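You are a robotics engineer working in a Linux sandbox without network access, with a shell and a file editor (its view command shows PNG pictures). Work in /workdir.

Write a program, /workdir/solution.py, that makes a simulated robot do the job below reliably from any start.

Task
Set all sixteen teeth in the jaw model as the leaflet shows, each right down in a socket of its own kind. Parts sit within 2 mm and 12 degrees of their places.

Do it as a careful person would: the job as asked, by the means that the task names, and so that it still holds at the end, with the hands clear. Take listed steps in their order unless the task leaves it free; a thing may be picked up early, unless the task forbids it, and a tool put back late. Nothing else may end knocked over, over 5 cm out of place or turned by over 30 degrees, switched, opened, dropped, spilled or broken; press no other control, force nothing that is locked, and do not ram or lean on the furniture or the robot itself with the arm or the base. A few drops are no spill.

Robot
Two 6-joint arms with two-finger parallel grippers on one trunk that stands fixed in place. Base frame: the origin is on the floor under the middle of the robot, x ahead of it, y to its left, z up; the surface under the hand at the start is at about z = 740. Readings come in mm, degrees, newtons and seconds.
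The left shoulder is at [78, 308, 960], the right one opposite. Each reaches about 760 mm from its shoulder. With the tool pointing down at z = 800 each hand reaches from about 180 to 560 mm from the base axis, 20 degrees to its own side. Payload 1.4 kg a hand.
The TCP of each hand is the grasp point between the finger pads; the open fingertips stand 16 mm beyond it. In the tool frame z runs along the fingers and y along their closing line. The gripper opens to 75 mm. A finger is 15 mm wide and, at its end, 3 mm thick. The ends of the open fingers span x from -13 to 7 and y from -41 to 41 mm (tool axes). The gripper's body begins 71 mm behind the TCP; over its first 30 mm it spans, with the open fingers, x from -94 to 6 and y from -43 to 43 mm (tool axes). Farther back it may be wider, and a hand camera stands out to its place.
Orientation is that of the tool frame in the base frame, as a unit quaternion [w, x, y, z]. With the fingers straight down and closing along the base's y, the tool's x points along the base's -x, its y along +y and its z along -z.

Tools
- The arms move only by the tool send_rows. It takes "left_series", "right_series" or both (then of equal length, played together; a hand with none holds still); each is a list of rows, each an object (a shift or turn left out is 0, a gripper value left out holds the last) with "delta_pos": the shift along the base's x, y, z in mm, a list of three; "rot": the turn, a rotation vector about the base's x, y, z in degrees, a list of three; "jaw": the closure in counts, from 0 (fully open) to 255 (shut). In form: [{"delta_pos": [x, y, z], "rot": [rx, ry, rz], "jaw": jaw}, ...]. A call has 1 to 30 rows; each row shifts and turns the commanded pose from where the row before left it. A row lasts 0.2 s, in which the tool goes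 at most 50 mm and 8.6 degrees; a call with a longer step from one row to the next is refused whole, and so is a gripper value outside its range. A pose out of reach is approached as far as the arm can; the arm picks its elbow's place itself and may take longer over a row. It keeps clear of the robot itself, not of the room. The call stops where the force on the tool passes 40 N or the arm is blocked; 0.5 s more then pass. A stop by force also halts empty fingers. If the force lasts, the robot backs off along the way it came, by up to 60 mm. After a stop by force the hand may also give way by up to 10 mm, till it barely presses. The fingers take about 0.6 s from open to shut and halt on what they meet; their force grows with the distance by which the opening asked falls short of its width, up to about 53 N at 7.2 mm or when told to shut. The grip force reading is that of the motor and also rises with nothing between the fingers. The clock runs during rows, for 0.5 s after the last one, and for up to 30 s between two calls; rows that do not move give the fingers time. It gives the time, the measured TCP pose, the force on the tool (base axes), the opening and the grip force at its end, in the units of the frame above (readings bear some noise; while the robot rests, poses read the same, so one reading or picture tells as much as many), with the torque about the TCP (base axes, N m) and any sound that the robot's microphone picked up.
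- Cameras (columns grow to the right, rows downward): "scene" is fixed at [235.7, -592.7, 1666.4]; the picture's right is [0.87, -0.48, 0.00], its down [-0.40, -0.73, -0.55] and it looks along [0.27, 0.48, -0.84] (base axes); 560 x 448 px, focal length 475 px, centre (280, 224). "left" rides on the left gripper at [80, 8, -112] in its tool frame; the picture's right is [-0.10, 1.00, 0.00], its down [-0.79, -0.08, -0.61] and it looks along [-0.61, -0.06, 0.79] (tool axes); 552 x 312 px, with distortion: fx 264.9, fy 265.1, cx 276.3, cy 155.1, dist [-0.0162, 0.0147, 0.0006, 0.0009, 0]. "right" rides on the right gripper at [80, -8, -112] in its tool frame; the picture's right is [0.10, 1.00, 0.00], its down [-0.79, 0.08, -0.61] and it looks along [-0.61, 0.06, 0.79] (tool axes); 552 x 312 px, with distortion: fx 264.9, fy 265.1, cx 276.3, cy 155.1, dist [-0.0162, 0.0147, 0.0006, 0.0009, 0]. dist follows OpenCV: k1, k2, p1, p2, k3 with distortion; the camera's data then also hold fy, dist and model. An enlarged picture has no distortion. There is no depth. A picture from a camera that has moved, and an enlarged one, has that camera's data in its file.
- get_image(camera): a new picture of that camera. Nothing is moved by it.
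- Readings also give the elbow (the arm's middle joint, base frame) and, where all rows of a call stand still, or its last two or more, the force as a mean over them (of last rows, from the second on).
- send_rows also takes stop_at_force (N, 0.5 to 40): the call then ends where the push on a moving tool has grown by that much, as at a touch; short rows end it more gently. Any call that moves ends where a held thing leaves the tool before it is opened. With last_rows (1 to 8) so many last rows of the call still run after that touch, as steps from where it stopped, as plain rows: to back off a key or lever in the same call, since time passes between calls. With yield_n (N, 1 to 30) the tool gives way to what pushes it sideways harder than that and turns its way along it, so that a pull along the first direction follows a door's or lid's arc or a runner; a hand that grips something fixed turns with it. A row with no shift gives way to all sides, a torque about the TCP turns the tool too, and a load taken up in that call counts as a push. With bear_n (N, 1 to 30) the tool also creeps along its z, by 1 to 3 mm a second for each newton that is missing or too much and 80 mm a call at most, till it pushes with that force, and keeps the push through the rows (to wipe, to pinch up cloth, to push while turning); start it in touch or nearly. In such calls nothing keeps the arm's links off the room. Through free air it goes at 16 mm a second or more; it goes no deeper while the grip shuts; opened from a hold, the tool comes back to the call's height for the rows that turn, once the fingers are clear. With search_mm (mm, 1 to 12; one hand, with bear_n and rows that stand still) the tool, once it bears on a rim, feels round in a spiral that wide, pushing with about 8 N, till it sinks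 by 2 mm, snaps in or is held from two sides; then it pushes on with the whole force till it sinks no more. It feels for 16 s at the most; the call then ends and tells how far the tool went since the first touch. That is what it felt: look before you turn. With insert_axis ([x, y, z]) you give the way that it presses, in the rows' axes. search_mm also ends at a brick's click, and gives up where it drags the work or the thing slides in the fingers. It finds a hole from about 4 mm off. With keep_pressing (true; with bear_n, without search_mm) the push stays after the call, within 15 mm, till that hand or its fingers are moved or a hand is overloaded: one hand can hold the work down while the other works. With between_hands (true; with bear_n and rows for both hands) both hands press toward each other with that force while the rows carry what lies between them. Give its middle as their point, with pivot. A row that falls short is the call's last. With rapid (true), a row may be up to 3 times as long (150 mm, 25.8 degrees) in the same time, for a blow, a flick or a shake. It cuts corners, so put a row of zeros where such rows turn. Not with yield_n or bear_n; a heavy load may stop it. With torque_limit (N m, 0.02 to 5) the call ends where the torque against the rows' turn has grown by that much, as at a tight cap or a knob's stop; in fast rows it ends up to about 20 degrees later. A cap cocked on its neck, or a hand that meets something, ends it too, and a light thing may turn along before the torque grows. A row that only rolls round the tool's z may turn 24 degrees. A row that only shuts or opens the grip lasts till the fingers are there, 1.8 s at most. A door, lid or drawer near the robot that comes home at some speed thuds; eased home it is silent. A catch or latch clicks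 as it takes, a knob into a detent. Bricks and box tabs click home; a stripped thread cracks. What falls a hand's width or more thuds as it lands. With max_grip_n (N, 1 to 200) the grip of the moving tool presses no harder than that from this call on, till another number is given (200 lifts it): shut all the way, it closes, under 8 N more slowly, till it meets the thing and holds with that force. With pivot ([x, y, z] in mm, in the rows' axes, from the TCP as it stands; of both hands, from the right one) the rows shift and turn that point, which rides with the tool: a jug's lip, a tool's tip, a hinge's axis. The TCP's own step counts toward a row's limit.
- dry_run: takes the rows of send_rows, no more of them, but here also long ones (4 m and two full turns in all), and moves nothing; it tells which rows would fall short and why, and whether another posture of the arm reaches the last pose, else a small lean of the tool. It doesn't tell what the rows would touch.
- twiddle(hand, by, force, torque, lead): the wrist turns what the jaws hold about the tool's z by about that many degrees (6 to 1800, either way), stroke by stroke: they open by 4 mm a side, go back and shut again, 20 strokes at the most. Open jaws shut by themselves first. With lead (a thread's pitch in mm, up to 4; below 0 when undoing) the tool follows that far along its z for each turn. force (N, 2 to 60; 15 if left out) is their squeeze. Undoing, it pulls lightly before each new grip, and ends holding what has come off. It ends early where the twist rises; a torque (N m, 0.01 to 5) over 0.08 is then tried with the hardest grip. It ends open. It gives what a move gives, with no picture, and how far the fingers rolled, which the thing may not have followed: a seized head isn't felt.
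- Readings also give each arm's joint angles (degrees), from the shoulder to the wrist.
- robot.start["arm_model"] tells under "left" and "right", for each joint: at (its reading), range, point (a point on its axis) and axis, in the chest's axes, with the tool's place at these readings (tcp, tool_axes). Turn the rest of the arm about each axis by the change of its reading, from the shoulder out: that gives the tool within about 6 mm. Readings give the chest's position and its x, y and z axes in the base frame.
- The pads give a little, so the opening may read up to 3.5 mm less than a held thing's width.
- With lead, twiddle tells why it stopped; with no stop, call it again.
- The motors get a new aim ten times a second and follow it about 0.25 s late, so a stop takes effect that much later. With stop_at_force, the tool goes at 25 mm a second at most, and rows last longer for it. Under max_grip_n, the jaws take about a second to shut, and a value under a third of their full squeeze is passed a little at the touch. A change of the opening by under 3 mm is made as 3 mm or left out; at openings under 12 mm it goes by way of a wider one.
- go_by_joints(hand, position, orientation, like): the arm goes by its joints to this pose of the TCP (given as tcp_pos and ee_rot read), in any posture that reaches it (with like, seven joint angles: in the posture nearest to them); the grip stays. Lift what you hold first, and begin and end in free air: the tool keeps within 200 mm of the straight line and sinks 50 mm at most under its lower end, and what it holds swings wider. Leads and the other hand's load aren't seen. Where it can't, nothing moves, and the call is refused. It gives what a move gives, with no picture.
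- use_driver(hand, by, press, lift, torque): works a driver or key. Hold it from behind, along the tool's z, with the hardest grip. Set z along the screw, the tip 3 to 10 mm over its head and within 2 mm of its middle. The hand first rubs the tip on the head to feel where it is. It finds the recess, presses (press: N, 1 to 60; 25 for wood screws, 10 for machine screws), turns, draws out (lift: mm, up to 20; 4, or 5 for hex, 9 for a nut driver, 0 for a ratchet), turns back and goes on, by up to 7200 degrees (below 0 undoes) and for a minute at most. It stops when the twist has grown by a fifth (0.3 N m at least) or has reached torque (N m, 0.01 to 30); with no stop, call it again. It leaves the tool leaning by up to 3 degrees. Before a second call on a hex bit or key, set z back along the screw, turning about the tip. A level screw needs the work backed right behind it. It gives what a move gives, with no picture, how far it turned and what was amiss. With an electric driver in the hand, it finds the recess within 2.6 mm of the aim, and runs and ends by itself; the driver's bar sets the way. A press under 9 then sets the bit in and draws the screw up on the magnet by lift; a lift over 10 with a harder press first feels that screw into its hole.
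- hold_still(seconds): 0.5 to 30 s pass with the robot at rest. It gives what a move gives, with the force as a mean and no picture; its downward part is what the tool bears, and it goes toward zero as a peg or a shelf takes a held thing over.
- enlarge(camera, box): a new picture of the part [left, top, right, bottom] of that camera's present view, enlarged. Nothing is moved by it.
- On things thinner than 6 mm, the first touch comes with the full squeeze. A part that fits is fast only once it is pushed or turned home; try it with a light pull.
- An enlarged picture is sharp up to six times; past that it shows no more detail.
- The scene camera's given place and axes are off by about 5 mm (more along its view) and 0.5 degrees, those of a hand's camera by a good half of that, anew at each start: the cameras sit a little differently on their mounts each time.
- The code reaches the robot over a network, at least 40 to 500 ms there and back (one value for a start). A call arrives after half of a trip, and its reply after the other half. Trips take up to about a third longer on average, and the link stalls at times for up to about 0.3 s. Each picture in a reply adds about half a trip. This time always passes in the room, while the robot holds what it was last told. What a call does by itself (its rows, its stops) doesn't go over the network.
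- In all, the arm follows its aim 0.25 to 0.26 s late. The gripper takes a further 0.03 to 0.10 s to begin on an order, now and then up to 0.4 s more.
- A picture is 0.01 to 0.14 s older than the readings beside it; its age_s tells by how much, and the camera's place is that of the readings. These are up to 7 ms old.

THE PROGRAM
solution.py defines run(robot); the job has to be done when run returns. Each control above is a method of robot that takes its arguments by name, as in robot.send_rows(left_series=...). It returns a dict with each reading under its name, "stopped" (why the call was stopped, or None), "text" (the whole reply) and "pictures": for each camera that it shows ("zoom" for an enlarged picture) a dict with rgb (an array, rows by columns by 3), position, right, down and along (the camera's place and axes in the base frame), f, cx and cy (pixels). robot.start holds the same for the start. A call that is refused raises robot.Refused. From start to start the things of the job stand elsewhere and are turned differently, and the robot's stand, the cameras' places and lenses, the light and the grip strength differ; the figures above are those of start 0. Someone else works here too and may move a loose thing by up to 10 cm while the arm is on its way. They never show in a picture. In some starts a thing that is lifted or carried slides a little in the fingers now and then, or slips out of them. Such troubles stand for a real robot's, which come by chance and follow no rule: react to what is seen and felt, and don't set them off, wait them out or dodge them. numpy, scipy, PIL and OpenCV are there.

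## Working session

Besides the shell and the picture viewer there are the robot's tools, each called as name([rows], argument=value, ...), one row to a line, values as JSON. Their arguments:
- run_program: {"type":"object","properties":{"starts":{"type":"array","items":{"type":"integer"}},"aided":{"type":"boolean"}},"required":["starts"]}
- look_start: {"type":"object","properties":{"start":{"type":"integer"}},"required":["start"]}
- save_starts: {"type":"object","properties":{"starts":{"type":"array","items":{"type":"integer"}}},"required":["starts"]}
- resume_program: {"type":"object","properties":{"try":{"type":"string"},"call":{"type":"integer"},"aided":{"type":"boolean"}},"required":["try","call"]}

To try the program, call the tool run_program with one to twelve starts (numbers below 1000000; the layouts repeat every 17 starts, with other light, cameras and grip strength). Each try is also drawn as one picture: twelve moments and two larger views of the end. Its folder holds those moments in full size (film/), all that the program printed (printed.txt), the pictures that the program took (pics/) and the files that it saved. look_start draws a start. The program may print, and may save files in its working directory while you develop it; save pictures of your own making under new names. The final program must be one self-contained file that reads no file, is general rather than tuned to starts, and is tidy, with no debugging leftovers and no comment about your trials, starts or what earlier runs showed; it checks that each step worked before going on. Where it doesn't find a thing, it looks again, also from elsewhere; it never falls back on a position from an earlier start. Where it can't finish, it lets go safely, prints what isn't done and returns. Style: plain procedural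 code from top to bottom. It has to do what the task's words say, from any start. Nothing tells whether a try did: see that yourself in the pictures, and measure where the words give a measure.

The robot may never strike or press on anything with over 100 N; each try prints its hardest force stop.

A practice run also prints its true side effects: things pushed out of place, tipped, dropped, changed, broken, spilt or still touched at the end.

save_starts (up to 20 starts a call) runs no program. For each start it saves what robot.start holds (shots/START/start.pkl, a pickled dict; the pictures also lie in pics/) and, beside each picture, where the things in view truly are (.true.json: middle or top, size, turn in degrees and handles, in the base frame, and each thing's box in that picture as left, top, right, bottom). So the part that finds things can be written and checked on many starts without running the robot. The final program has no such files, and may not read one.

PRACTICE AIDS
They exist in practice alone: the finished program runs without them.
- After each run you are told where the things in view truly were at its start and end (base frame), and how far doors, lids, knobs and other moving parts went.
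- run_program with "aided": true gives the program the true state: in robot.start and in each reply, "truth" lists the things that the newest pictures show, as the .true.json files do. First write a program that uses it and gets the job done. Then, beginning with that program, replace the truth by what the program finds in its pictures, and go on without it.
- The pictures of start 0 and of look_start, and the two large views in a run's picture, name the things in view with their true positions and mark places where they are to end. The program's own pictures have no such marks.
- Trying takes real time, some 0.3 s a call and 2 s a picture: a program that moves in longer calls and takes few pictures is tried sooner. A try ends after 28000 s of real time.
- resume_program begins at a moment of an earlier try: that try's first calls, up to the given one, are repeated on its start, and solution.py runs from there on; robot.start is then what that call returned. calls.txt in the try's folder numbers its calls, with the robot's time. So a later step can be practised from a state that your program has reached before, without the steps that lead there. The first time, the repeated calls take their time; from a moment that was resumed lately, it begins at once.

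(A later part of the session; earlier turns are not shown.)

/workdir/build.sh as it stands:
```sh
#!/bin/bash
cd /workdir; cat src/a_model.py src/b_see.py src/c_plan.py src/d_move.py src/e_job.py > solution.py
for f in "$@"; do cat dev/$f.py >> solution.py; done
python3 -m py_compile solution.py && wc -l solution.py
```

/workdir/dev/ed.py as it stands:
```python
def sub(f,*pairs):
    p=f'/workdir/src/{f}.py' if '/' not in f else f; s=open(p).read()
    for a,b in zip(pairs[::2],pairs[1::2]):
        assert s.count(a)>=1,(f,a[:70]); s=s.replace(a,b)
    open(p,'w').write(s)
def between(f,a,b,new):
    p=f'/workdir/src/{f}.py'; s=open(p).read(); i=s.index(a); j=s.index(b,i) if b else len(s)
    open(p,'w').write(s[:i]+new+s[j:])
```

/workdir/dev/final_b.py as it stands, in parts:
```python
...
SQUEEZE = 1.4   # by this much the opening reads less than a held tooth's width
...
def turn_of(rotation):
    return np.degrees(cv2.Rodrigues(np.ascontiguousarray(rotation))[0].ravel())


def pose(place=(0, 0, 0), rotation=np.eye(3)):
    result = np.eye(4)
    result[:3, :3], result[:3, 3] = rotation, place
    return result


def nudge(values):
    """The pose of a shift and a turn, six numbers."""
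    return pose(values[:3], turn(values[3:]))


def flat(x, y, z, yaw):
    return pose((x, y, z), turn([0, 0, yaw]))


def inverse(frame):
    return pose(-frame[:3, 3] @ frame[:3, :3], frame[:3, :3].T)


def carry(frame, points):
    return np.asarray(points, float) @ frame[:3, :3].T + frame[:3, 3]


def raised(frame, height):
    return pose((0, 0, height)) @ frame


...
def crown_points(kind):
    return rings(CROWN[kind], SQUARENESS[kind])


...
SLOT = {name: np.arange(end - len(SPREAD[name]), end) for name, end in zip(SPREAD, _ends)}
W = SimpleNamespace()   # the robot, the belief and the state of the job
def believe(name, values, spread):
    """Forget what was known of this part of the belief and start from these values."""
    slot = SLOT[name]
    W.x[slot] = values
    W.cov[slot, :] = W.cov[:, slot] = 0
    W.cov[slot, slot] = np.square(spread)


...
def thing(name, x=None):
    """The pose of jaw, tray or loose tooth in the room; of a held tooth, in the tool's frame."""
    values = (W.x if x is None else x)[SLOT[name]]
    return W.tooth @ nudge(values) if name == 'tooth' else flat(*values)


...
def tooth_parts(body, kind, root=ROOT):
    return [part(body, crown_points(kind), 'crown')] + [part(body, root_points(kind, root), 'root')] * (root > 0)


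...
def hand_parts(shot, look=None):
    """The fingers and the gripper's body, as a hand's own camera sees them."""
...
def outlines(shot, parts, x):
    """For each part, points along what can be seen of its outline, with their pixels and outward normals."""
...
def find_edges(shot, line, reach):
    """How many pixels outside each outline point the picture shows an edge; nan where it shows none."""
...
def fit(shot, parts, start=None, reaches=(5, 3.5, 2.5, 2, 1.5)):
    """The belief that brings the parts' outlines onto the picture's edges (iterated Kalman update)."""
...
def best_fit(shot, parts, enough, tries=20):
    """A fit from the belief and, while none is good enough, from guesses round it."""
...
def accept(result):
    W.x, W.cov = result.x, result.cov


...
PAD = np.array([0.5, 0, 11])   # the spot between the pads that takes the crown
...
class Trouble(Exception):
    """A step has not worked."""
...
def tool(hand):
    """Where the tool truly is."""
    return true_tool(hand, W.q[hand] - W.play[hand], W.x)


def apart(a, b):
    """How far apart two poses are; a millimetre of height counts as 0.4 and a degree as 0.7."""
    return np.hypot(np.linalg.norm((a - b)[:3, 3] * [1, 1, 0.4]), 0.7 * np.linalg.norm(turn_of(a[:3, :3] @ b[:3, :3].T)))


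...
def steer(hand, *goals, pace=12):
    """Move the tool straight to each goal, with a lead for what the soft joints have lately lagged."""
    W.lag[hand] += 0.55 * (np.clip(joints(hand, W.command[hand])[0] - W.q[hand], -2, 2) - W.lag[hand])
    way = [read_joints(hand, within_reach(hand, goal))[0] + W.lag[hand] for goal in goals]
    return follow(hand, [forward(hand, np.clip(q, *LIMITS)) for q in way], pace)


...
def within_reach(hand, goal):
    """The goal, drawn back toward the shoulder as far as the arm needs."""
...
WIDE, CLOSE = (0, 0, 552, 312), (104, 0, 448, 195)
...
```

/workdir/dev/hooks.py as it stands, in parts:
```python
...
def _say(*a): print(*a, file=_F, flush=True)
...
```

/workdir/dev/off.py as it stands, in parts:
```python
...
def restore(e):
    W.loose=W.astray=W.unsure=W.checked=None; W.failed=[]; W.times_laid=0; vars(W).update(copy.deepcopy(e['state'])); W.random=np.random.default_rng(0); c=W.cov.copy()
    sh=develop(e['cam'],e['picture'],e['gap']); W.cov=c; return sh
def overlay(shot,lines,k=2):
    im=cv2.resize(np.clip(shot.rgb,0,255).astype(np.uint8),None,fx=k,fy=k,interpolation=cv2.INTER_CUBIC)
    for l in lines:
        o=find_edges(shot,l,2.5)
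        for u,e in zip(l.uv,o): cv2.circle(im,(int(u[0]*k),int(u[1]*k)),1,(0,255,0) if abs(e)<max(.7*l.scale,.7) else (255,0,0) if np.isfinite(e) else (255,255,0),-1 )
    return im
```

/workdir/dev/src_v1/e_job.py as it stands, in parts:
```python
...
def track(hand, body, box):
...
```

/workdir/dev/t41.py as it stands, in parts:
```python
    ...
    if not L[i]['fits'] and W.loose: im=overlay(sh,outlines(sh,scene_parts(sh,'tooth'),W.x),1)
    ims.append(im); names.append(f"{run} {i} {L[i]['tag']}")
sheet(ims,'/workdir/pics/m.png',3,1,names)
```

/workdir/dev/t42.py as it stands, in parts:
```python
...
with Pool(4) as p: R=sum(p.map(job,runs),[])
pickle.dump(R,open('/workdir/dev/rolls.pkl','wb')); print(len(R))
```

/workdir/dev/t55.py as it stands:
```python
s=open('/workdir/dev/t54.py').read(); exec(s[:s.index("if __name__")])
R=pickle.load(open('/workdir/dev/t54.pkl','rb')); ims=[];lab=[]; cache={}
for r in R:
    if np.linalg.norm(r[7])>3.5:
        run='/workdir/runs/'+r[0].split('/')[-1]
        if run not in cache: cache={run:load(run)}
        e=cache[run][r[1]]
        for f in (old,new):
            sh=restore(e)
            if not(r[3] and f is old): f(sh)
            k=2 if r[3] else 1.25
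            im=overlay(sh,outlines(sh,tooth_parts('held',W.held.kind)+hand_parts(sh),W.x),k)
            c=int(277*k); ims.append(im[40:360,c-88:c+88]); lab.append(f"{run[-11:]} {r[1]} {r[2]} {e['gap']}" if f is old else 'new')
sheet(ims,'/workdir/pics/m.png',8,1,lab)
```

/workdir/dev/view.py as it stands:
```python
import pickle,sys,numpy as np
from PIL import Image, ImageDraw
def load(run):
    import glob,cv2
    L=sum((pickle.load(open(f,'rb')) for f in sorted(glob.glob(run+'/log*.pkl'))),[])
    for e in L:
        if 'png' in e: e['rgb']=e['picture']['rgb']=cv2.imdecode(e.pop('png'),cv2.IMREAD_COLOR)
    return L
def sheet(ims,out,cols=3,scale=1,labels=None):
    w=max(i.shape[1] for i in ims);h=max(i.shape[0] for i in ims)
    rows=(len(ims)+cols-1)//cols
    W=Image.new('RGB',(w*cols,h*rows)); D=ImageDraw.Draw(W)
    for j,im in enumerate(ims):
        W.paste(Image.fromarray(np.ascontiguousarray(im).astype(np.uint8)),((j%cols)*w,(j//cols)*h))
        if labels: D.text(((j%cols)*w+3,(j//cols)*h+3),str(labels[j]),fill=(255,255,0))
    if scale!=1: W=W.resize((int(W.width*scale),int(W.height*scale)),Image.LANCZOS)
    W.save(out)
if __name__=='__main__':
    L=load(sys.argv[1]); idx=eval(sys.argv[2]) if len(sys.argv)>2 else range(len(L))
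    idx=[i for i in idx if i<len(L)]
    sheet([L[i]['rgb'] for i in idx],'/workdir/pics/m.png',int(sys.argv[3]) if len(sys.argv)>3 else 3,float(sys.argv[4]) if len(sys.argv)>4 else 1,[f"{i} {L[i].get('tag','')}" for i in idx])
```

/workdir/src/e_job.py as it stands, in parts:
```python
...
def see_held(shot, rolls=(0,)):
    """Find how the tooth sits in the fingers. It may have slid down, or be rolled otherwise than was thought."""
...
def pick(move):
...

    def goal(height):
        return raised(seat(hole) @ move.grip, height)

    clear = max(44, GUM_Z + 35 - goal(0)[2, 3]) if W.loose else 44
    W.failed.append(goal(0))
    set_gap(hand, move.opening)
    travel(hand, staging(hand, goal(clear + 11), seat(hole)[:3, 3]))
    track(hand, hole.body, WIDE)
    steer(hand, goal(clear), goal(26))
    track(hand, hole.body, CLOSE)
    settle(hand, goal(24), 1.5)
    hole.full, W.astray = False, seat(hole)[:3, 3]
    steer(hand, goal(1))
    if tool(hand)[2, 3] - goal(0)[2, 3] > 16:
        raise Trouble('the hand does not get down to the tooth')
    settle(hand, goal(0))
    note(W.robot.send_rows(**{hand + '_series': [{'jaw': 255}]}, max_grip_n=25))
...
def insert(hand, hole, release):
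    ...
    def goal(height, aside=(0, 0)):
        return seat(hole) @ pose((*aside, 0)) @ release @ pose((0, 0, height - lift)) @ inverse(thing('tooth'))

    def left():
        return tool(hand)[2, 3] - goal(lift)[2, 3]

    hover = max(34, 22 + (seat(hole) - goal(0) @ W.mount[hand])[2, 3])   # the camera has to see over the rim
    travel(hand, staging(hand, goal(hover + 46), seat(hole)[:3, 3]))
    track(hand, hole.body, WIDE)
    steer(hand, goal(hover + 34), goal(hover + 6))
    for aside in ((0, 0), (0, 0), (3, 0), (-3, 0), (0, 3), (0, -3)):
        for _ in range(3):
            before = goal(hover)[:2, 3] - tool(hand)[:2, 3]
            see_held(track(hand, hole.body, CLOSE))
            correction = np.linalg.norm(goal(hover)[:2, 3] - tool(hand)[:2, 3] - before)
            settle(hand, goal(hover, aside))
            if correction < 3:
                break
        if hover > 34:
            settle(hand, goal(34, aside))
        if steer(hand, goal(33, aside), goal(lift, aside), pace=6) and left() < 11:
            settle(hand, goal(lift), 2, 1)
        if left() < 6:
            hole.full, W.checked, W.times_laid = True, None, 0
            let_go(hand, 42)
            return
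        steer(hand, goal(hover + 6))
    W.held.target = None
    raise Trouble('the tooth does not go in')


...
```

```bash
cd /workdir && python3 - <<'EOF'
exec(open('/workdir/dev/ed.py').read())
between('e_job','def see_held','def staging','''def see_held(shot, rolls=(0,)):
    """Find how the tooth sits in the fingers. It may be askew, rolled otherwise than was thought, or have slid down."""
    parts, thought, best = tooth_parts('held', W.held.kind) + hand_parts(shot), W.tooth, None
    guesses = [(flat(0, 0, 0, roll), [3, 1, 3, 4, 7, 4], 1.2 + roll / 180) for roll in rolls]
    if len(rolls) == 1:
        guesses += [(pose(), [1, 0.7, 1, 2, 2, 1], 0)] + [(pose((0, 0, -z)), [1, 0.7, 4, 2, 2, 1], 0.7) for z in (5, 10, 15)]
    for change, spread, doubt in guesses:
        W.tooth = thought @ change
        believe('tooth', 0, spread)
        result = best_fit(shot, parts, 0.65, 6) if doubt > 1 else fit(shot, parts)
        root_and_neck = [find_edges(shot, line, 2)[line.points[:, 2] < 4] / line.scale for line in result.lines]
        match = np.nan_to_num(np.exp(-np.concatenate(root_and_neck + [[np.nan]]) ** 2 / 0.5)).mean()
        misfit = abs(np.ptp(carry(W.tooth, crown_points(W.held.kind))[:, 1]) - SQUEEZE - W.gap[shot.camera])
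        result.score = match - 0.15 * (doubt + max(misfit - 0.7, 0))
        if best is None or result.score > best.score:
            best, best.tooth = result, thing('tooth', result.x) if doubt else thought
            best.x[SLOT['tooth']] *= not doubt
    W.tooth = best.tooth
    accept(best)


''')
EOF
python3 dev/t53.py | grep -v float64
cat > dev/t58.py <<'EOF'
s=open('/workdir/dev/t54.py').read(); exec(s[:s.index("if __name__")])
R=pickle.load(open('/workdir/dev/rolls.pkl','rb')); ims=[];lab=[]
for run,i,ok,e in R:
    T=[];I=[]
    for f in (old,new):
        sh=restore(e); t0=W.tooth; f(sh,(0,90)); T.append(thing('tooth'))
        im=overlay(sh,outlines(sh,tooth_parts('held',W.held.kind)+hand_parts(sh),W.x),1.25); I.append(im[40:360,346-88:346+88])
    d=inverse(T[0])@T[1]
    if np.linalg.norm(turn_of(d[:3,:3]))>3: print(run,i,ok,W.held.kind,e['gap'],turn_of(d[:3,:3])); ims+=I; lab+=[f'{run} {i}','new']
print(len(R))
if ims: sheet(ims,'/workdir/pics/m2.png',8,1,lab)
EOF
python3 dev/t58.py; OMP_NUM_THREADS=1 OPENBLAS_NUM_THREADS=1 timeout 500 python3 dev/t54.py; python3 dev/t55.py
```

```text
/033_zoom.json [352.1, -245.9, 1086.7] 0.9577464788732394 [ 2.37 -1.5   4.39  0.05  0.05 -0.02]
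41.72242445592269
225 [ 5.93  0.23 17.82] [   0.23 -138.08    0.5 ]
227 [15.19  0.24 27.39] [   0.17 -138.68    0.82]
230 [15.51  0.16 27.19] [  -0.24 -137.7     0.57]
235 [15.03  0.44 27.65] [   1.11 -143.46    3.87]
33
False 363 slid old 13 new 5 time 0.0946319064710743 [0.   0.   6.21]
   uns/021_start2 60 pick False molar True True [-3.84 -0.01 -6.99] [-2.82  5.52  0.49]
   uns/021_start3 81 pick False molar True False [-1.87  6.58  1.45] [12.17 -1.08  2.99]
   uns/021_start3 83 track False molar False True [ 5.21 -1.73  1.64] [-2.89 -8.5   2.52]
   uns/023_start2 118 pick False premolar True True [ 8.65  0.46 -7.44] [ 0.62 -3.97 -0.86]
   uns/023_start2 120 track False premolar True False [13.55 -1.6   3.01] [ -2.35 -20.62   0.55]
True 163 slid old 0 new 3 time 0.11193042347852768 [0.61 1.15 2.33]
   uns/023_start2 119 track True premolar False True [-14.44   1.94   1.41] [ 1.28 21.19 -3.6 ]
```

View /workdir/pics/m.png

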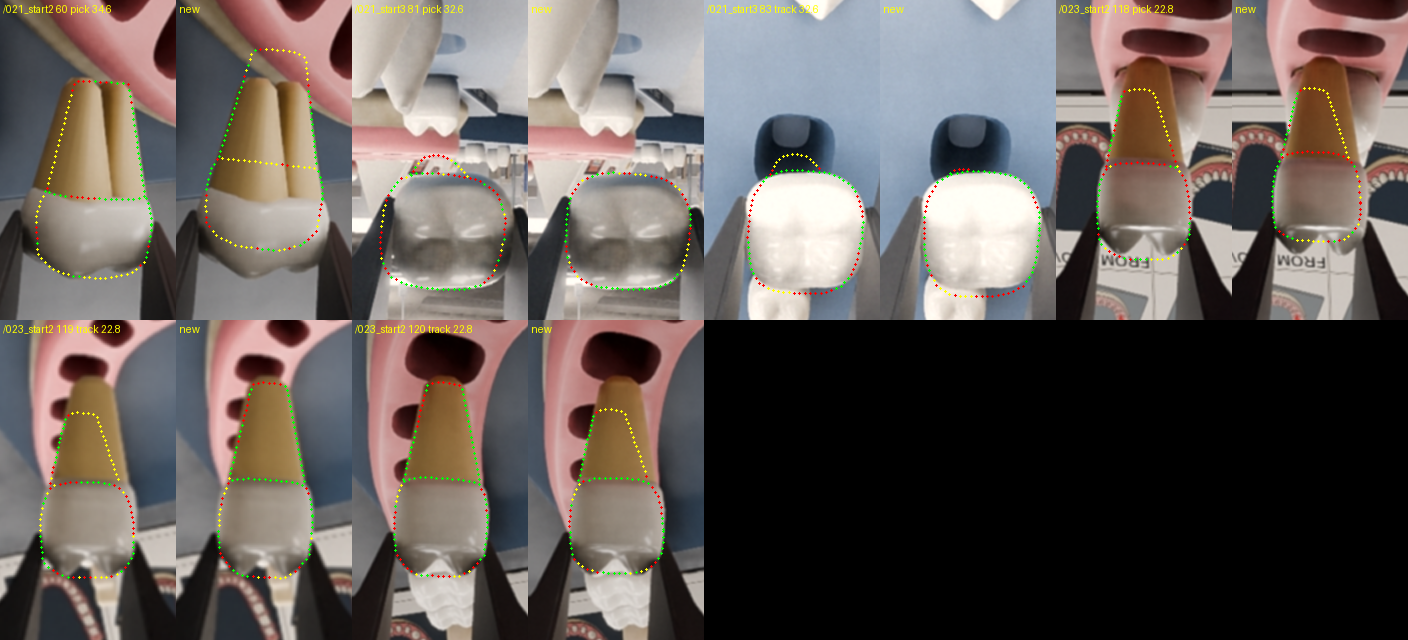

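```bash
cd /workdir && python3 - <<'EOF'
exec(open('/workdir/dev/ed.py').read())
sub('e_job', '''        return tool(hand)[2, 3] - goal(lift)[2, 3]

''', '''        return tool(hand)[2, 3] - goal(lift)[2, 3]

    def miss(height):
        return goal(height)[:2, 3] - tool(hand)[:2, 3]

    def look(box):
        see_held(track(hand, hole.body, box))
        if apart(within_reach(hand, goal(lift)), goal(lift)) > 7:
            raise Trouble('held so, the tooth does not reach its place')

''', '''    track(hand, hole.body, WIDE)
    steer(hand, goal(hover + 34)''', '''    look(WIDE)
    steer(hand, goal(hover + 34)''',
'''            before = goal(hover)[:2, 3] - tool(hand)[:2, 3]
            see_held(track(hand, hole.body, CLOSE))
            correction = np.linalg.norm(goal(hover)[:2, 3] - tool(hand)[:2, 3] - before)
''', '''            before = miss(hover)
            look(CLOSE)
            correction = np.linalg.norm(miss(hover) - before)
''', "        if left() < 6:\n", "        if left() < 6 and np.linalg.norm(miss(lift)) < 6:\n")
EOF
sed -n '/^def insert/,/^def lay_down/p' src/e_job.py; cat dev/e9.py; ./build.sh hooks
```

```text
def insert(hand, hole, release):
    """Lower the held tooth into the hole until it is at the pose of release, and let go."""
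    lift = np.linalg.norm(release[:3, 3])

    def goal(height, aside=(0, 0)):
        return seat(hole) @ pose((*aside, 0)) @ release @ pose((0, 0, height - lift)) @ inverse(thing('tooth'))

    def left():
        return tool(hand)[2, 3] - goal(lift)[2, 3]

    def miss(height):
        return goal(height)[:2, 3] - tool(hand)[:2, 3]

    def look(box):
        see_held(track(hand, hole.body, box))
        if apart(within_reach(hand, goal(lift)), goal(lift)) > 7:
            raise Trouble('held so, the tooth does not reach its place')

    hover = max(34, 22 + (seat(hole) - goal(0) @ W.mount[hand])[2, 3])   # the camera has to see over the rim
    travel(hand, staging(hand, goal(hover + 46), seat(hole)[:3, 3]))
    look(WIDE)
    steer(hand, goal(hover + 34), goal(hover + 6))
    for aside in ((0, 0), (0, 0), (3, 0), (-3, 0), (0, 3), (0, -3)):
        for _ in range(3):
            before = miss(hover)
            look(CLOSE)
            correction = np.linalg.norm(miss(hover) - before)
            settle(hand, goal(hover, aside))
            if correction < 3:
                break
        if hover > 34:
            settle(hand, goal(34, aside))
        if steer(hand, goal(33, aside), goal(lift, aside), pace=6) and left() < 11:
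            settle(hand, goal(lift), 2, 1)
        if left() < 6 and np.linalg.norm(miss(lift)) < 6:
            hole.full, W.checked, W.times_laid = True, None, 0
            let_go(hand, 42)
            return
        steer(hand, goal(hover + 6))
    W.held.target = None
    raise Trouble('the tooth does not go in')


def lay_down(hand):

def experiment(robot):
    """The whole job, with drops injected, and with the believed places shifted as if things had been moved."""
    rng = np.random.default_rng(int(abs(robot.start['left_tcp_pos'][0] * 1000 + robot.start['right_tcp_pos'][1] * 77)))
    other = np.random.default_rng(int(abs(robot.start['left_tcp_pos'][0] * 1000)))
    global pick, insert
    inner, inner2 = pick, insert
    def shove(body):
        if body != 'tooth' and other.random() < 0.1:
            a, d = other.uniform(0, 6.28), other.uniform(15, 100)
            s = np.array([d * np.cos(a), d * np.sin(a), 0, other.uniform(-15, 15)])
            _say('SHOVE', body, W.x[SLOT[body]], s); W.x[SLOT[body]] += s
    def pick(move):
        if move.source.body != 'tooth' and rng.random() < 0.45:
            _DROP['rows'] = int(rng.integers(7, 36)); _say('WILL DROP after', _DROP['rows'])
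        else: _DROP['rows'] = None
        shove(move.source.body)
        return inner(move)
    def insert(hand, hole, release):
        shove(hole.body)
        return inner2(hand, hole, release)
    _run(_Dropper(robot))
1571 solution.py
```

run_program(starts=[6806,3412])

```text
start 6806: the program ran to its end; ended at 1021 s after 486 calls; force stops 0; side effects: none; picture: runs/030_start6806/film.png
truly, at the start (base frame, mm): incisor tooth middle [485.0, -255.0, 776.0], turned -90.0 degrees; incisor tooth middle [436.0, 394.0, 776.0], turned -113.0 degrees; incisor tooth middle [473.0, 314.0, 776.0], turned -113.0 degrees; incisor tooth middle [551.0, -197.0, 776.0], turned -90.0 degrees; canine tooth middle [520.0, 421.0, 778.0], turned -113.0 degrees; canine tooth middle [485.0, -313.0, 778.0], turned -90.0 degrees; premolar tooth middle [413.0, 341.0, 774.0], turned -113.0 degrees; premolar tooth middle [485.0, -139.0, 774.0], turned -90.0 degrees; premolar tooth middle [551.0, -255.0, 774.0], turned -90.0 degrees; premolar tooth middle [450.0, 261.0, 774.0], turned -113.0 degrees; molar tooth middle [459.0, 447.0, 773.0], turned -113.0 degrees; molar tooth middle [551.0, -313.0, 773.0], turned -90.0 degrees; molar tooth middle [485.0, -197.0, 773.0], turned -90.0 degrees; molar tooth middle [496.0, 368.0, 773.0], turned -113.0 degrees; wisdom tooth middle [551.0, -139.0, 772.0], turned -90.0 degrees; wisdom tooth middle [390.0, 287.0, 772.0], turned -113.0 degrees
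truly, at the end (base frame, mm): incisor tooth middle [509.0, 90.0, 802.0], turned -110.0 degrees; incisor tooth middle [514.0, 29.0, 802.0], turned 120.0 degrees; incisor tooth middle [507.0, 48.0, 802.0], turned 102.0 degrees; incisor tooth middle [505.0, 69.0, 802.0], turned -92.0 degrees; canine tooth middle [530.0, 12.0, 804.0], turned 148.0 degrees; canine tooth middle [522.0, 109.0, 804.0], turned 42.0 degrees; premolar tooth middle [542.0, 123.0, 800.0], turned -149.0 degrees; premolar tooth middle [575.0, -7.0, 800.0], turned 165.0 degrees; premolar tooth middle [552.0, 2.0, 800.0], turned 157.0 degrees; premolar tooth middle [563.0, 135.0, 800.0], turned -156.0 degrees; molar tooth middle [592.0, 146.0, 799.0], turned -160.0 degrees; molar tooth middle [605.0, -13.0, 799.0], turned -11.0 degrees; molar tooth middle [641.0, -19.0, 799.0], turned 172.0 degrees; molar tooth middle [627.0, 158.0, 799.0], turned -162.0 degrees; wisdom tooth middle [658.0, 168.0, 798.0], turned 18.0 degrees; wisdom tooth middle [675.0, -23.0, 798.0], turned 172.0 degrees
wisdom tooth: the tray 2 does not look as expected
All sixteen teeth are set.

start 3412: the program ran to its end; ended at 872 s after 515 calls; force stops 0; side effects: none; picture: runs/030_start3412/film.png
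truly, at the start (base frame, mm): incisor tooth middle [430.0, -304.0, 776.0], turned -105.0 degrees; incisor tooth middle [514.0, 291.0, 776.0], turned -94.0 degrees; incisor tooth middle [576.0, 228.0, 776.0], turned -94.0 degrees; incisor tooth middle [508.0, -265.0, 776.0], turned -105.0 degrees; canine tooth middle [584.0, 344.0, 778.0], turned -94.0 degrees; canine tooth middle [415.0, -360.0, 778.0], turned -105.0 degrees; premolar tooth middle [510.0, 233.0, 774.0], turned -94.0 degrees; premolar tooth middle [459.0, -192.0, 774.0], turned -105.0 degrees; premolar tooth middle [494.0, -321.0, 774.0], turned -105.0 degrees; premolar tooth middle [572.0, 171.0, 774.0], turned -94.0 degrees; molar tooth middle [519.0, 349.0, 773.0], turned -94.0 degrees; molar tooth middle [479.0, -377.0, 773.0], turned -105.0 degrees; molar tooth middle [445.0, -248.0, 773.0], turned -105.0 degrees; molar tooth middle [580.0, 286.0, 773.0], turned -94.0 degrees; wisdom tooth middle [523.0, -209.0, 772.0], turned -105.0 degrees; wisdom tooth middle [506.0, 175.0, 772.0], turned -94.0 degrees
truly, at the end (base frame, mm): incisor tooth middle [493.0, 4.0, 802.0], turned -98.0 degrees; incisor tooth middle [499.0, -37.0, 802.0], turned 115.0 degrees; incisor tooth middle [493.0, -17.0, 802.0], turned -82.0 degrees; incisor tooth middle [499.0, 24.0, 802.0], turned -116.0 degrees; canine tooth middle [514.0, 42.0, 804.0], turned -142.0 degrees; canine tooth middle [513.0, -55.0, 804.0], turned 142.0 degrees; premolar tooth middle [535.0, 54.0, 800.0], turned 26.0 degrees; premolar tooth middle [534.0, -68.0, 800.0], turned 153.0 degrees; premolar tooth middle [556.0, -78.0, 800.0], turned 160.0 degrees; premolar tooth middle [557.0, 63.0, 800.0], turned 19.0 degrees; molar tooth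 middle [622.0, 81.0, 799.0], turned -167.0 degrees; molar tooth middle [585.0, -87.0, 799.0], turned 164.0 degrees; molar tooth middle [621.0, -96.0, 799.0], turned 166.0 degrees; molar tooth middle [586.0, 72.0, 799.0], turned -165.0 degrees; wisdom tooth middle [654.0, -104.0, 798.0], turned 167.0 degrees; wisdom tooth middle [654.0, 88.0, 798.0], turned 12.0 degrees
wisdom tooth: the tooth slipped from the fingers
All sixteen teeth are set.
```

```bash
cd /workdir && for r in 030_start6806 030_start3412; do echo $r; python3 - $r <<'EOF'
import sys,re,numpy as np
L=open(f'/workdir/runs/{sys.argv[1]}/trace.txt').read().split('PICK call')[1:]
for t in L:
    g=re.findall(r'gap ([\d.]+) t',t); u=[g[0]] if g else []
    for x in g:
        if x!=u[-1]: u.append(x)
    print(t.split('grip')[0][:60],u,[m[:40] for m in re.findall(r'pic (\d+ see_held.*x \[[-0. ]*\])',t)],re.findall('TROUBLE.*',t))
EOF
done
```

```text
030_start6806
 36 t 90.4 right tray 1#19:wis -> jaw#15:wis  ['37.1', '25.9', '33.0'] [] []
 64 t 142.1 left tray 2#28:wis -> jaw#7:wis  ['47.0'] [] []
 74 t 171.7 left tray 2#28:wis -> jaw#7:wis  ['37.1', '25.3', '32.3'] ['31 see_held share 0.59/99 att  held move'] []
 106 t 227.0 left tray 1#21:mol -> jaw#6:mol  ['41.3', '30.1', '29.8', '36.8'] [] []
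 128 t 270.4 right tray 2#25:mol -> jaw#14:mol  ['41.0', '29.8', '36.8'] [] []
 157 t 331.8 left tray 1#16:mol -> jaw#5:mol  ['41.0', '29.8', '36.8'] [] []
 182 t 382.3 right tray 2#31:mol -> jaw#13:mol  ['41.0', '29.8', '36.8'] [] []
 209 t 433.4 left tray 1#23:pre -> jaw#4:pre  ['36.8', '24.0', '31.0'] [] []
 236 t 487.8 right tray 2#24:pre -> jaw#12:pre  ['36.8', '23.7', '30.7'] [] []
 261 t 541.3 left tray 1#18:pre -> jaw#3:pre  ['34.9', '24.0', '31.0'] [] []
 287 t 595.0 right tray 2#30:pre -> jaw#11:pre  ['35.8', '23.7', '30.7'] [] []
 313 t 652.0 left tray 1#20:can -> jaw#10:can  ['31.0', '20.8', '27.8'] [] []
 338 t 701.4 right tray 2#27:can -> jaw#2:can  ['30.7', '20.8', '27.8'] [] []
 363 t 753.1 left tray 1#17:inc -> jaw#9:inc  ['27.8', '17.0', '24.0'] [] []
 390 t 807.7 right tray 2#26:inc -> jaw#1:inc  ['27.8', '17.0', '24.0'] [] []
 419 t 866.1 left tray 1#22:inc -> jaw#8:inc  ['27.8', '17.0', '24.0'] [] []
 447 t 921.9 right tray 2#29:inc -> jaw#0:inc  ['28.2', '27.8', '28.2', '17.0', '24.0'] [] []
030_start3412
 40 t 83.0 right tray 2#28:wis -> jaw#15:wis  ['37.0', '24.5'] [] []
 61 t 119.0 right tray 2#28:wis -> jaw#15:wis  ['37.3', '25.8', '25.6', '32.6'] [] []
 82 t 153.3 left tray 1#19:wis -> jaw#7:wis  ['37.0', '25.8', '32.8'] [] []
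 132 t 222.6 right tray 2#25:mol -> jaw#14:mol  ['41.6', '29.9', '37.0'] [] []
 158 t 270.8 left tray 1#16:mol -> jaw#6:mol  ['40.8', '29.9', '29.8', '36.8'] [] []
 190 t 318.2 right tray 2#31:mol -> jaw#13:mol  ['41.0', '29.9', '37.0'] [] []
 215 t 363.5 left tray 1#21:mol -> jaw#5:mol  ['40.8', '29.6', '36.6'] ['63 see_held share 0.60/107 att  held mov'] []
 245 t 406.3 right tray 2#30:pre -> jaw#12:pre  ['37.0', '23.8', '30.9'] [] []
 271 t 452.8 left tray 1#23:pre -> jaw#4:pre  ['36.6', '23.8', '30.9'] [] []
 292 t 492.8 right tray 2#24:pre -> jaw#11:pre  ['34.9', '23.8', '30.9'] ['83 see_held share 0.60/90 att  held move'] []
 316 t 535.1 left tray 1#18:pre -> jaw#3:pre  ['34.9', '23.8', '30.9'] [] []
 347 t 586.8 right tray 2#27:can -> jaw#10:can  ['30.9', '21.0', '27.8'] [] []
 371 t 632.6 left tray 1#20:can -> jaw#2:can  ['30.9', '21.0', '28.0'] [] []
 401 t 675.7 right tray 2#29:inc -> jaw#1:inc  ['27.8', '17.0', '23.8'] [] []
 429 t 717.6 left tray 1#17:inc -> jaw#9:inc  ['28.0', '17.0', '23.8'] [] []
 455 t 761.7 right tray 2#26:inc -> jaw#0:inc  ['27.8', '17.0', '23.8'] [] []
 479 t 804.8 left tray 1#22:inc -> jaw#8:inc  ['27.8', '16.6', '23.7'] [] []
```

```bash
cd /workdir && awk '/^PICK call 64 /,/^PICK call 106 /' runs/030_start6806/trace.txt | cut -c1-150; grep -E "pic (63|83) see" runs/030_start3412/trace.txt; awk '/^PICK call 82 /,/^PICK call 132 /' runs/030_start3412/trace.txt | cut -c1-150
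cat > dev/t59.py <<'EOF'
exec(open('/workdir/dev/off.py').read())
ims=[];lab=[]
for run,idx in eval(sys.argv[1]):
    L=load('/workdir/runs/'+run)
    for i in idx:
        e=L[i]; im=cv2.resize(e['rgb'],None,fx=1,fy=1).copy()
        for f in e['fits']:
            for look,uv in f:
                for u in uv: im[int(u[1]),int(u[0])]=(0,255,0)
        ims.append(im); lab.append(f"{run[-5:]} {i} {e['tag']} {e['gap']}")
sheet(ims,'/workdir/pics/m.png',3,1,lab)
EOF
python3 dev/t59.py "[('030_start6806',[25,29,30,31,32,33]),('030_start3412',[63,83])]"
```

```text
PICK call 64 t 142.1 left tray 2#28:wis -> jaw#7:wis grip rot [-90.73  90.73  52.38] open 37 cost 3.7 seat [ 545.54 -138.29  776.  ] axis [0. 0. 1.] -
      steer [ 0.    0.   33.41] -> [ 1.47 -0.96  5.35] rot [-0.36 -0.24  0.1 ] F [-0.8, 3.3, -0.9] gap 47.0 t 168.7
   pic 26 study share 0.84/240 att  tray 2 moved [-0.23  2.4   3.3 ]
  FIND_AGAIN [2.4s call 74] tray 2 [ 514.9  -223.6   776.02  -89.6 ]
  BACK_OFF [2.4s call 74] 
  PLAN [0.3s call 74] 
PICK call 74 t 171.7 left tray 2#28:wis -> jaw#7:wis grip rot [ -6.92 137.02  18.04] open 37 cost 8.3 seat [ 547.29 -136.37  776.02] axis [0. 0. 1.] -
   pic 27 refresh share 0.75/445 att  tray 2 moved [-0.21 -0.28  0.65]
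      steer [ 14.81 -71.17 -30.98] -> [-4.53 -2.64 -2.14] rot [ 0.03  0.29 -0.38] F [2.0, -1.7, 1.6] gap 37.1 t 183.6
   pic 28 refresh share 0.82/568 att  tray 2 moved [ 0.97 -0.28  0.18]
      steer [-4.83 -3.5  -4.08] -> [ 1.53 -1.48  7.42] rot [-0.14 -0.59  0.19] F [3.8, -3.1, -0.6] gap 37.1 t 185.6
      steer [ 1.53 -1.48  7.42] -> [-1.92 -0.24 -0.7 ] rot [ 0.11  0.07 -0.08] F [-8.8, 6.5, -0.1] gap 37.1 t 186.9
      steer [-1.92 -0.24 -0.7 ] -> [-0.44 -0.98  3.29] rot [-0.05 -0.23 -0.  ] F [2.5, -1.1, 1.2] gap 37.1 t 188.0
      steer [-0.44 -0.98  3.29] -> [ 1.38 -0.51  2.23] rot [-0.16  0.05  0.04] F [7.3, -5.9, -2.3] gap 37.1 t 189.3
      steer [  1.38  -0.51 -20.77] -> [ -1.91   2.25 -10.29] rot [0.61 0.77 0.13] F [0.6, 0.2, 0.7] gap 37.1 t 190.8
      steer [ -1.91   2.25 -11.29] -> [ 0.42  0.57 -0.38] rot [0.02 0.11 0.08] F [5.2, -3.2, -0.3] gap 37.1 t 192.2
      steer [ 0.  0. 44.] -> [ 3.09 -0.92  6.89] rot [-0.55 -0.43 -0.06] F [-1.0, 0.5, 0.0] gap 25.3 t 196.6
   pic 29 see_held share 0.67/100 att  held moved [0.73 0.83 1.18] x [ 0.54  0.65  1.18  4.06 -1.53  0.12]
  PLACE cost [2.05] at [0. 0. 4.] rot [ 0.  0. -8.] gap 25.3
   pic 30 refresh share 0.88/313 att  jaw moved [-1.07  3.96 -3.23]
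   pic 30 see_held share 0.60/100 att  held moved [0.3  0.72 0.75] x [ 0.23  0.59  0.73  2.44 -0.16  0.13]
      steer [100.74  40.96 -40.16] -> [-1.14 -1.28 -2.26] rot [ 0.05  0.13 -0.42] F [-2.9, 1.3, -1.2] gap 25.3 t 206.9
   pic 31 refresh share 1.00/72 att  jaw moved [-0.43 -0.05  1.04]
   pic 31 see_held share 0.59/99 att  held moved [0.02 0.02 0.  ] x [ 0.  0.  0.  0. -0.  0.]
      steer [-0.39 -0.42 -7.51] -> [-1.95  1.28  0.5 ] rot [-0.24  0.43 -0.3 ] F [-5.9, 2.0, -0.4] gap 25.3 t 208.9
      steer [-1.95  1.28  0.5 ] -> [-3.17  0.18 -2.8 ] rot [0.23 0.64 0.02] F [-4.9, 1.7, 0.2] gap 25.3 t 210.2
      steer [-3.17  0.18 -2.8 ] -> [-4.11  0.69 -5.59] rot [0.5  1.03 0.17] F [3.8, -1.1, -0.5] gap 25.3 t 211.4
      steer [-4.11  0.69 -5.59] -> [-3.52  0.34 -4.41] rot [0.34 0.81 0.06] F [1.2, -1.2, -0.5] gap 25.3 t 212.7
      steer [ -3.52   0.34 -34.41] -> [-0.55  0.14 -5.85] rot [ 0.29  0.9  -0.02] F [5.6, -2.6, -0.8] gap 25.3 t 214.9
      steer [-0.55  0.14 -5.85] -> [-1.13  0.35 -7.34] rot [0.19 0.79 0.03] F [-1.8, 0.8, 0.1] gap 25.3 t 216.1
      steer [-1.13  0.35 28.66] -> [ 0.32  0.3  -3.81] rot [0.3  0.8  0.04] F [-7.4, 3.1, -0.9] gap 25.3 t 217.9
   pic 32 refresh share 1.00/75 att  jaw moved [-0.29 -0.36  0.11]
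   pic 32 see_held share 0.66/99 att  held moved [ 0.16  0.18 -0.28] x [ 0.08  0.15 -0.21  0.65  0.08  0.06]
      steer [-0.15 -0.04 -9.4 ] -> [0.87 0.04 1.66] rot [-0.1  -0.25  0.04] F [-3.2, 2.0, -0.4] gap 25.3 t 219.9
      steer [0.87 0.04 1.66] -> [-0.52  0.84 -0.18] rot [ 0.12 -0.07 -0.  ] F [-3.7, 1.2, -0.2] gap 25.3 t 221.1
      steer [ -0.52   0.84 -30.18] -> [-0.91  0.08 -1.13] rot [-0.31 -0.28 -0.13] F [1.7, -1.7, 2.8] gap 25.3 t 223.3
      steer [ 0.  0. 42.] -> [ 0.88 -0.35 -3.14] rot [ 0.36  0.95 -0.01] F [-2.1, 0.5, -0.3] gap 32.3 t 227.0
  INSERT [0.7s call 105] jaw#7:wis
   pic 33 refresh share 0.84/83 att  jaw moved [ 0.09 -0.01 -0.24]
  CHECK_SEAT [0.0s call 106] jaw#7:wis True
  PLAN [1.4s call 106] 
PICK call 106 t 227.0 left tray 1#21:mol -> jaw#6:mol grip rot [172.59  -0.   -51.12] open 41 cost 0.7 seat [488.69 369.99 775.93] axis [0. 0. 1.] -> 
   pic 63 see_held share 0.60/107 att  held moved [-0.02  0.02 -0.  ] x [-0.  0.  0. -0.  0.  0.]
   pic 83 see_held share 0.60/90 att  held moved [-0.    0.    0.03] x [-0. -0.  0.  0.  0.  0.]
PICK call 82 t 153.3 left tray 1#19:wis -> jaw#7:wis grip rot [  0. 135.   0.] open 37 cost 1.8 seat [505.71 172.08 776.07] axis [0. 0. 1.] -> [654.81
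   pic 31 refresh share 0.91/600 att  tray 1 moved [-1.57 -1.91  0.22]
      steer [ -9.23 -74.65 -31.58] -> [-0.94  0.7  -2.1 ] rot [0.07 0.36 0.18] F [0.1, -0.7, 1.8] gap 37.0 t 173.9
   pic 32 refresh share 0.82/171 att  tray 1 moved [-0.38  0.55 -0.59]
      steer [-0.37  0.99 -4.71] -> [0.18 0.7  1.61] rot [ 0.09 -0.34  0.25] F [-2.1, 1.0, 0.9] gap 37.0 t 175.1
      steer [  0.18   0.7  -21.39] -> [-0.4   1.07  0.03] rot [-0.   -0.01  0.34] F [-1.0, 0.2, -0.1] gap 37.0 t 176.2
      steer [-0.4   1.07 -0.97] -> [0.46 1.14 2.66] rot [ 0.09  0.12 -0.27] F [1.6, 0.4, 2.3] gap 37.0 t 177.0
      steer [0.46 1.14 2.66] -> [1.1  0.49 0.36] rot [ 0.09 -0.37 -0.21] F [-6.4, -0.3, 0.5] gap 37.0 t 178.1
      steer [1.1  0.49 0.36] -> [-0.55  0.66 -1.1 ] rot [ 0.07 -0.19 -0.22] F [-1.0, -0.5, -0.6] gap 37.0 t 178.9
      steer [ 0.  0. 44.] -> [ 2.05 -0.18  8.07] rot [-0.11 -0.79  0.12] F [-3.8, 0.3, -0.6] gap 25.8 t 182.3
   pic 33 see_held share 0.79/101 att  held moved [ 0.67 -0.01  0.45] x [ 0.49  0.03  0.51 -1.03 -1.52 -0.02]
  PLACE cost [1.38] at [0. 0. 4.] rot [0. 0. 0.] gap 25.8
   pic 34 refresh share 0.89/308 att  jaw moved [1.76 2.54 0.39]
   pic 34 see_held share 0.74/100 att  held moved [ 0.15 -0.13  0.14] x [ 0.12 -0.08  0.15 -1.08 -0.73  0.09]
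      steer [118.    26.26 -42.07] -> [-2.76 -1.65  3.39] rot [-0.63 -0.14 -0.19] F [-3.0, 2.8, 0.1] gap 25.8 t 193.8
   pic 35 refresh share 0.97/77 att  jaw moved [ -1.36 -13.91   4.04]
   pic 35 see_held share 0.66/100 att  held moved [ 0.65 -0.08  0.14] x [ 0.44 -0.06  0.27 -0.4  -2.43 -0.01]
      steer [ -4.37 -15.04   1.52] -> [-2.48 -3.32 -5.32] rot [ 0.33  0.79 -0.19] F [5.0, -2.7, 0.0] gap 25.8 t 195.8
      steer [-2.48 -3.32 -5.32] -> [-0.49  0.16 -1.75] rot [ 0.33  0.54 -0.07] F [4.8, -2.3, -1.2] gap 25.8 t 196.6
   pic 36 refresh share 0.97/71 att  jaw moved [-0.54  1.34  1.3 ]
   pic 36 see_held share 0.73/101 att  held moved [ 0.34 -0.2   0.01] x [ 0.23 -0.15  0.09 -0.84 -1.17  0.04]
      steer [-1.31  1.37 -0.4 ] -> [-2.81  3.33 -4.21] rot [0.5  0.49 0.21] F [-6.3, 3.2, 0.5] gap 25.8 t 198.2
      steer [-2.81  3.33 -4.21] -> [-3.02  2.5  -5.95] rot [0.45 0.85 0.33] F [-6.4, 2.7, 0.5] gap 25.8 t 199.1
      steer [-3.02  2.5  -5.95] -> [-2.99  2.78 -5.78] rot [0.68 0.98 0.09] F [7.1, -3.6, -0.4] gap 25.8 t 199.9
      steer [-2.99  2.78 -5.78] -> [-3.11  1.31 -6.5 ] rot [0.27 0.77 0.29] F [-1.5, 0.7, -0.8] gap 25.8 t 200.8
      steer [ -3.11   1.31 -36.5 ] -> [-2.66  0.01 -8.71] rot [ 0.27  0.67 -0.31] F [-0.6, 0.5, 0.2] gap 25.8 t 202.8
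      steer [-2.66  0.01 -8.71] -> [-3.42 -0.28 -7.55] rot [ 0.26  0.77 -0.31] F [6.2, -3.8, -0.9] gap 25.8 t 203.7
      steer [-3.42 -0.28 28.45] -> [-2.51 -0.18 -2.1 ] rot [ 0.38  0.73 -0.21] F [-3.9, 1.4, -0.4] gap 25.8 t 205.2
   pic 37 refresh share 1.00/67 att  jaw moved [0.52 3.62 0.17]
   pic 37 see_held share 0.65/100 att  held moved [ 0.42 -0.2   0.13] x [ 0.29 -0.15  0.22 -1.04 -2.    0.05]
      steer [-1.73  3.26 -7.96] -> [-2.09  2.34 -6.13] rot [0.34 1.05 0.15] F [5.7, -3.0, -1.0] gap 25.8 t 206.3
      steer [-2.09  2.34 -6.13] -> [2.09 0.25 1.06] rot [-0.3  -0.16  0.1 ] F [-6.0, 1.7, 0.7] gap 25.8 t 207.2
      steer [2.09 0.25 1.06] -> [-0.87  2.46 -4.29] rot [-0.    0.4   0.19] F [-1.2, 0.2, 0.6] gap 25.8 t 208.0
      steer [-0.87  2.46 -4.29] -> [-1.87  2.59 -1.48] rot [0.46 0.4  0.31] F [6.8, -2.0, -1.1] gap 25.8 t 209.0
   pic 38 refresh share 0.99/69 att  jaw moved [-0.89 -3.11 -0.12]
   pic 38 see_held share 0.78/101 att  held moved [ 0.2  -0.15  0.03] x [ 0.13 -0.11  0.09 -0.86 -1.18  0.03]
      steer [-2.96 -0.52 -1.55] -> [-4.66 -0.12 -6.64] rot [ 0.76  0.95 -0.1 ] F [-6.6, 2.6, 0.5] gap 25.8 t 210.2
      steer [-4.66 -0.12 -6.64] -> [-2.65 -0.45 -4.15] rot [ 0.58  0.57 -0.16] F [2.2, 0.2, 0.2] gap 25.8 t 211.0
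      steer [-2.65 -0.45 -4.15] -> [-3.13 -0.32 -7.6 ] rot [ 0.52  0.82 -0.14] F [-1.6, 0.5, -0.2] gap 25.8 t 211.9
      steer [-3.13 -0.32 -7.6 ] -> [-4.71 -0.14 -8.7 ] rot [ 0.53  1.13 -0.22] F [-2.0, 1.2, -0.5] gap 25.8 t 212.8
   pic 39 refresh share 1.00/66 att  jaw moved [0.06 0.36 0.02]
   pic 39 see_held share 0.66/101 att  held moved [-0.38 -0.14 -0.23] x [-0.3  -0.1  -0.27 -0.82  0.8   0.19]
      steer [-4.86  0.18 -8.56] -> [-1.   -1.43  3.4 ] rot [-0.16 -0.01 -0.21] F [-3.3, 1.4, -0.8] gap 25.8 t 214.0
      steer [-1.   -1.43  3.4 ] -> [-0.09  0.83 -5.31] rot [0.23 1.01 0.07] F [7.7, -2.7, -0.9] gap 25.8 t 214.9
      steer [-0.09  0.83 -5.31] -> [-1.32 -0.01 -5.78] rot [ 0.14  0.65 -0.19] F [5.9, -2.2, -0.3] gap 25.8 t 215.7
      steer [-1.32 -0.01 -5.78] -> [-0.79  0.63 -4.57] rot [0.1  0.51 0.16] F [6.2, -3.7, -0.5] gap 25.8 t 216.7
      steer [ -0.79   0.63 -34.57] -> [ 1.9   1.73 -0.17] rot [-0.04  0.27  0.09] F [-4.0, 2.7, 0.0] gap 25.8 t 218.6
      steer [ 1.9   1.73 -0.17] -> [-0.42  1.21 -1.67] rot [-0.05 -0.2  -0.05] F [-9.7, 4.9, 1.2] gap 25.8 t 219.6
      steer [ 0.  0. 42.] -> [-1.67 -0.81 -1.76] rot [0.13 0.08 0.11] F [-2.4, 0.5, -0.1] gap 32.8 t 222.6
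  INSERT [1.6s call 131] jaw#7:wis
   pic 40 refresh share 0.67/64 att  jaw moved [-0.21  1.71 -0.51]
  CHECK_SEAT [0.0s call 132] jaw#7:wis True
  PLAN [1.4s call 132] 
PICK call 132 t 222.6 right tray 2#25:mol -> jaw#14:mol grip rot [172.59  -0.   -51.12] open 41 cost 0.8 seat [ 439.71 -254.05  776.01] axis [0. 0. 1.
```

View /workdir/pics/m.png

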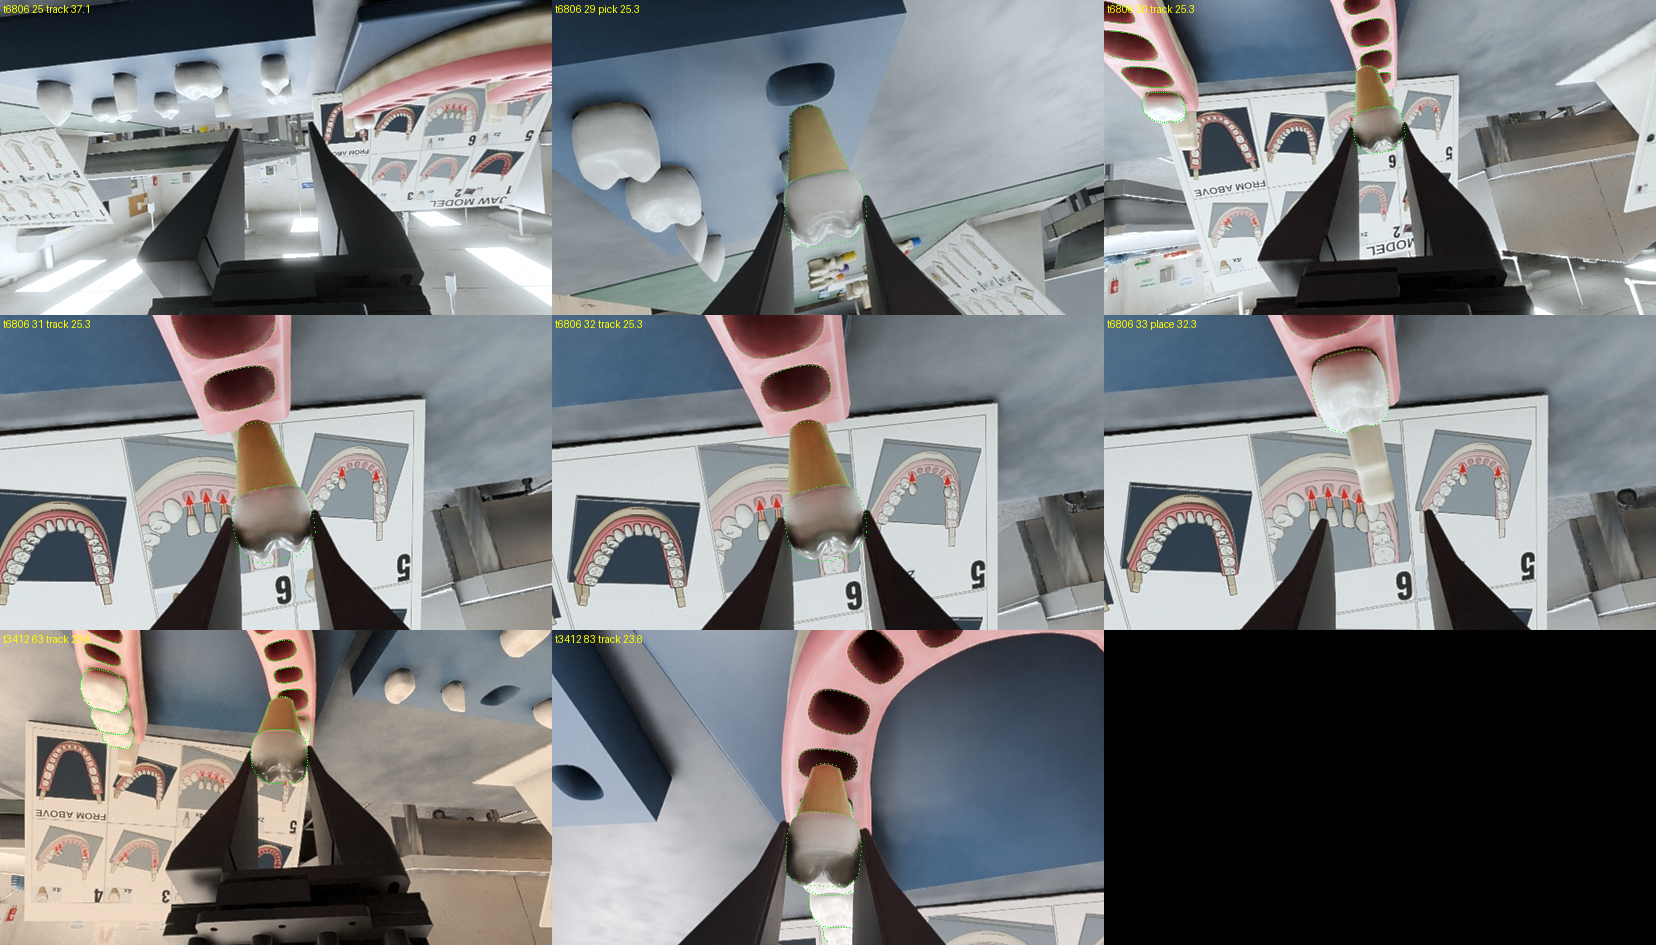

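```bash
cd /workdir && cat > dev/e11.py <<'EOF'

def experiment(robot):
    """The whole job, with teeth that sit lower or more tilted in the fingers than is believed."""
    rng = np.random.default_rng(int(abs(robot.start['left_tcp_pos'][0] * 1000)))
    global pick
    inner, done = pick, set()
    def pick(move):
        if move.source.body == 'tooth' or id(move.target) in done: return inner(move)
        done.add(id(move.target))
        planned = move.grip; pitch = np.degrees(np.arccos(-planned[2, 2]))
        if pitch > 35 and rng.random() < 0.6:
            options = [planned @ pose(PAD) @ nudge([0, 0, 0, 0, a, 0]) @ pose(-PAD) for a in (12, -12)]
            move.grip = min(options, key=lambda g: g[2, 2]); _say('INJECT tilt')
            inner(move); W.tooth = inverse(planned) @ move.grip @ W.tooth
        else:
            s = rng.uniform(4, 14); _say(f'INJECT slide {s:.1f}')
            move.grip = raised(planned, 4); inner(move); W.tooth = W.tooth @ pose((0, 0, s))
    inner_see = see_held
    def see(shot, *a):
        t = thing('tooth'); inner_see(shot, *a); d = inverse(t) @ thing('tooth'); _say('   CHANGE', d[:3, 3], turn_of(d[:3, :3]))
    globals()['see_held'] = see
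    _run(robot)
EOF
./build.sh hooks e11
```

```text
1593 solution.py
```

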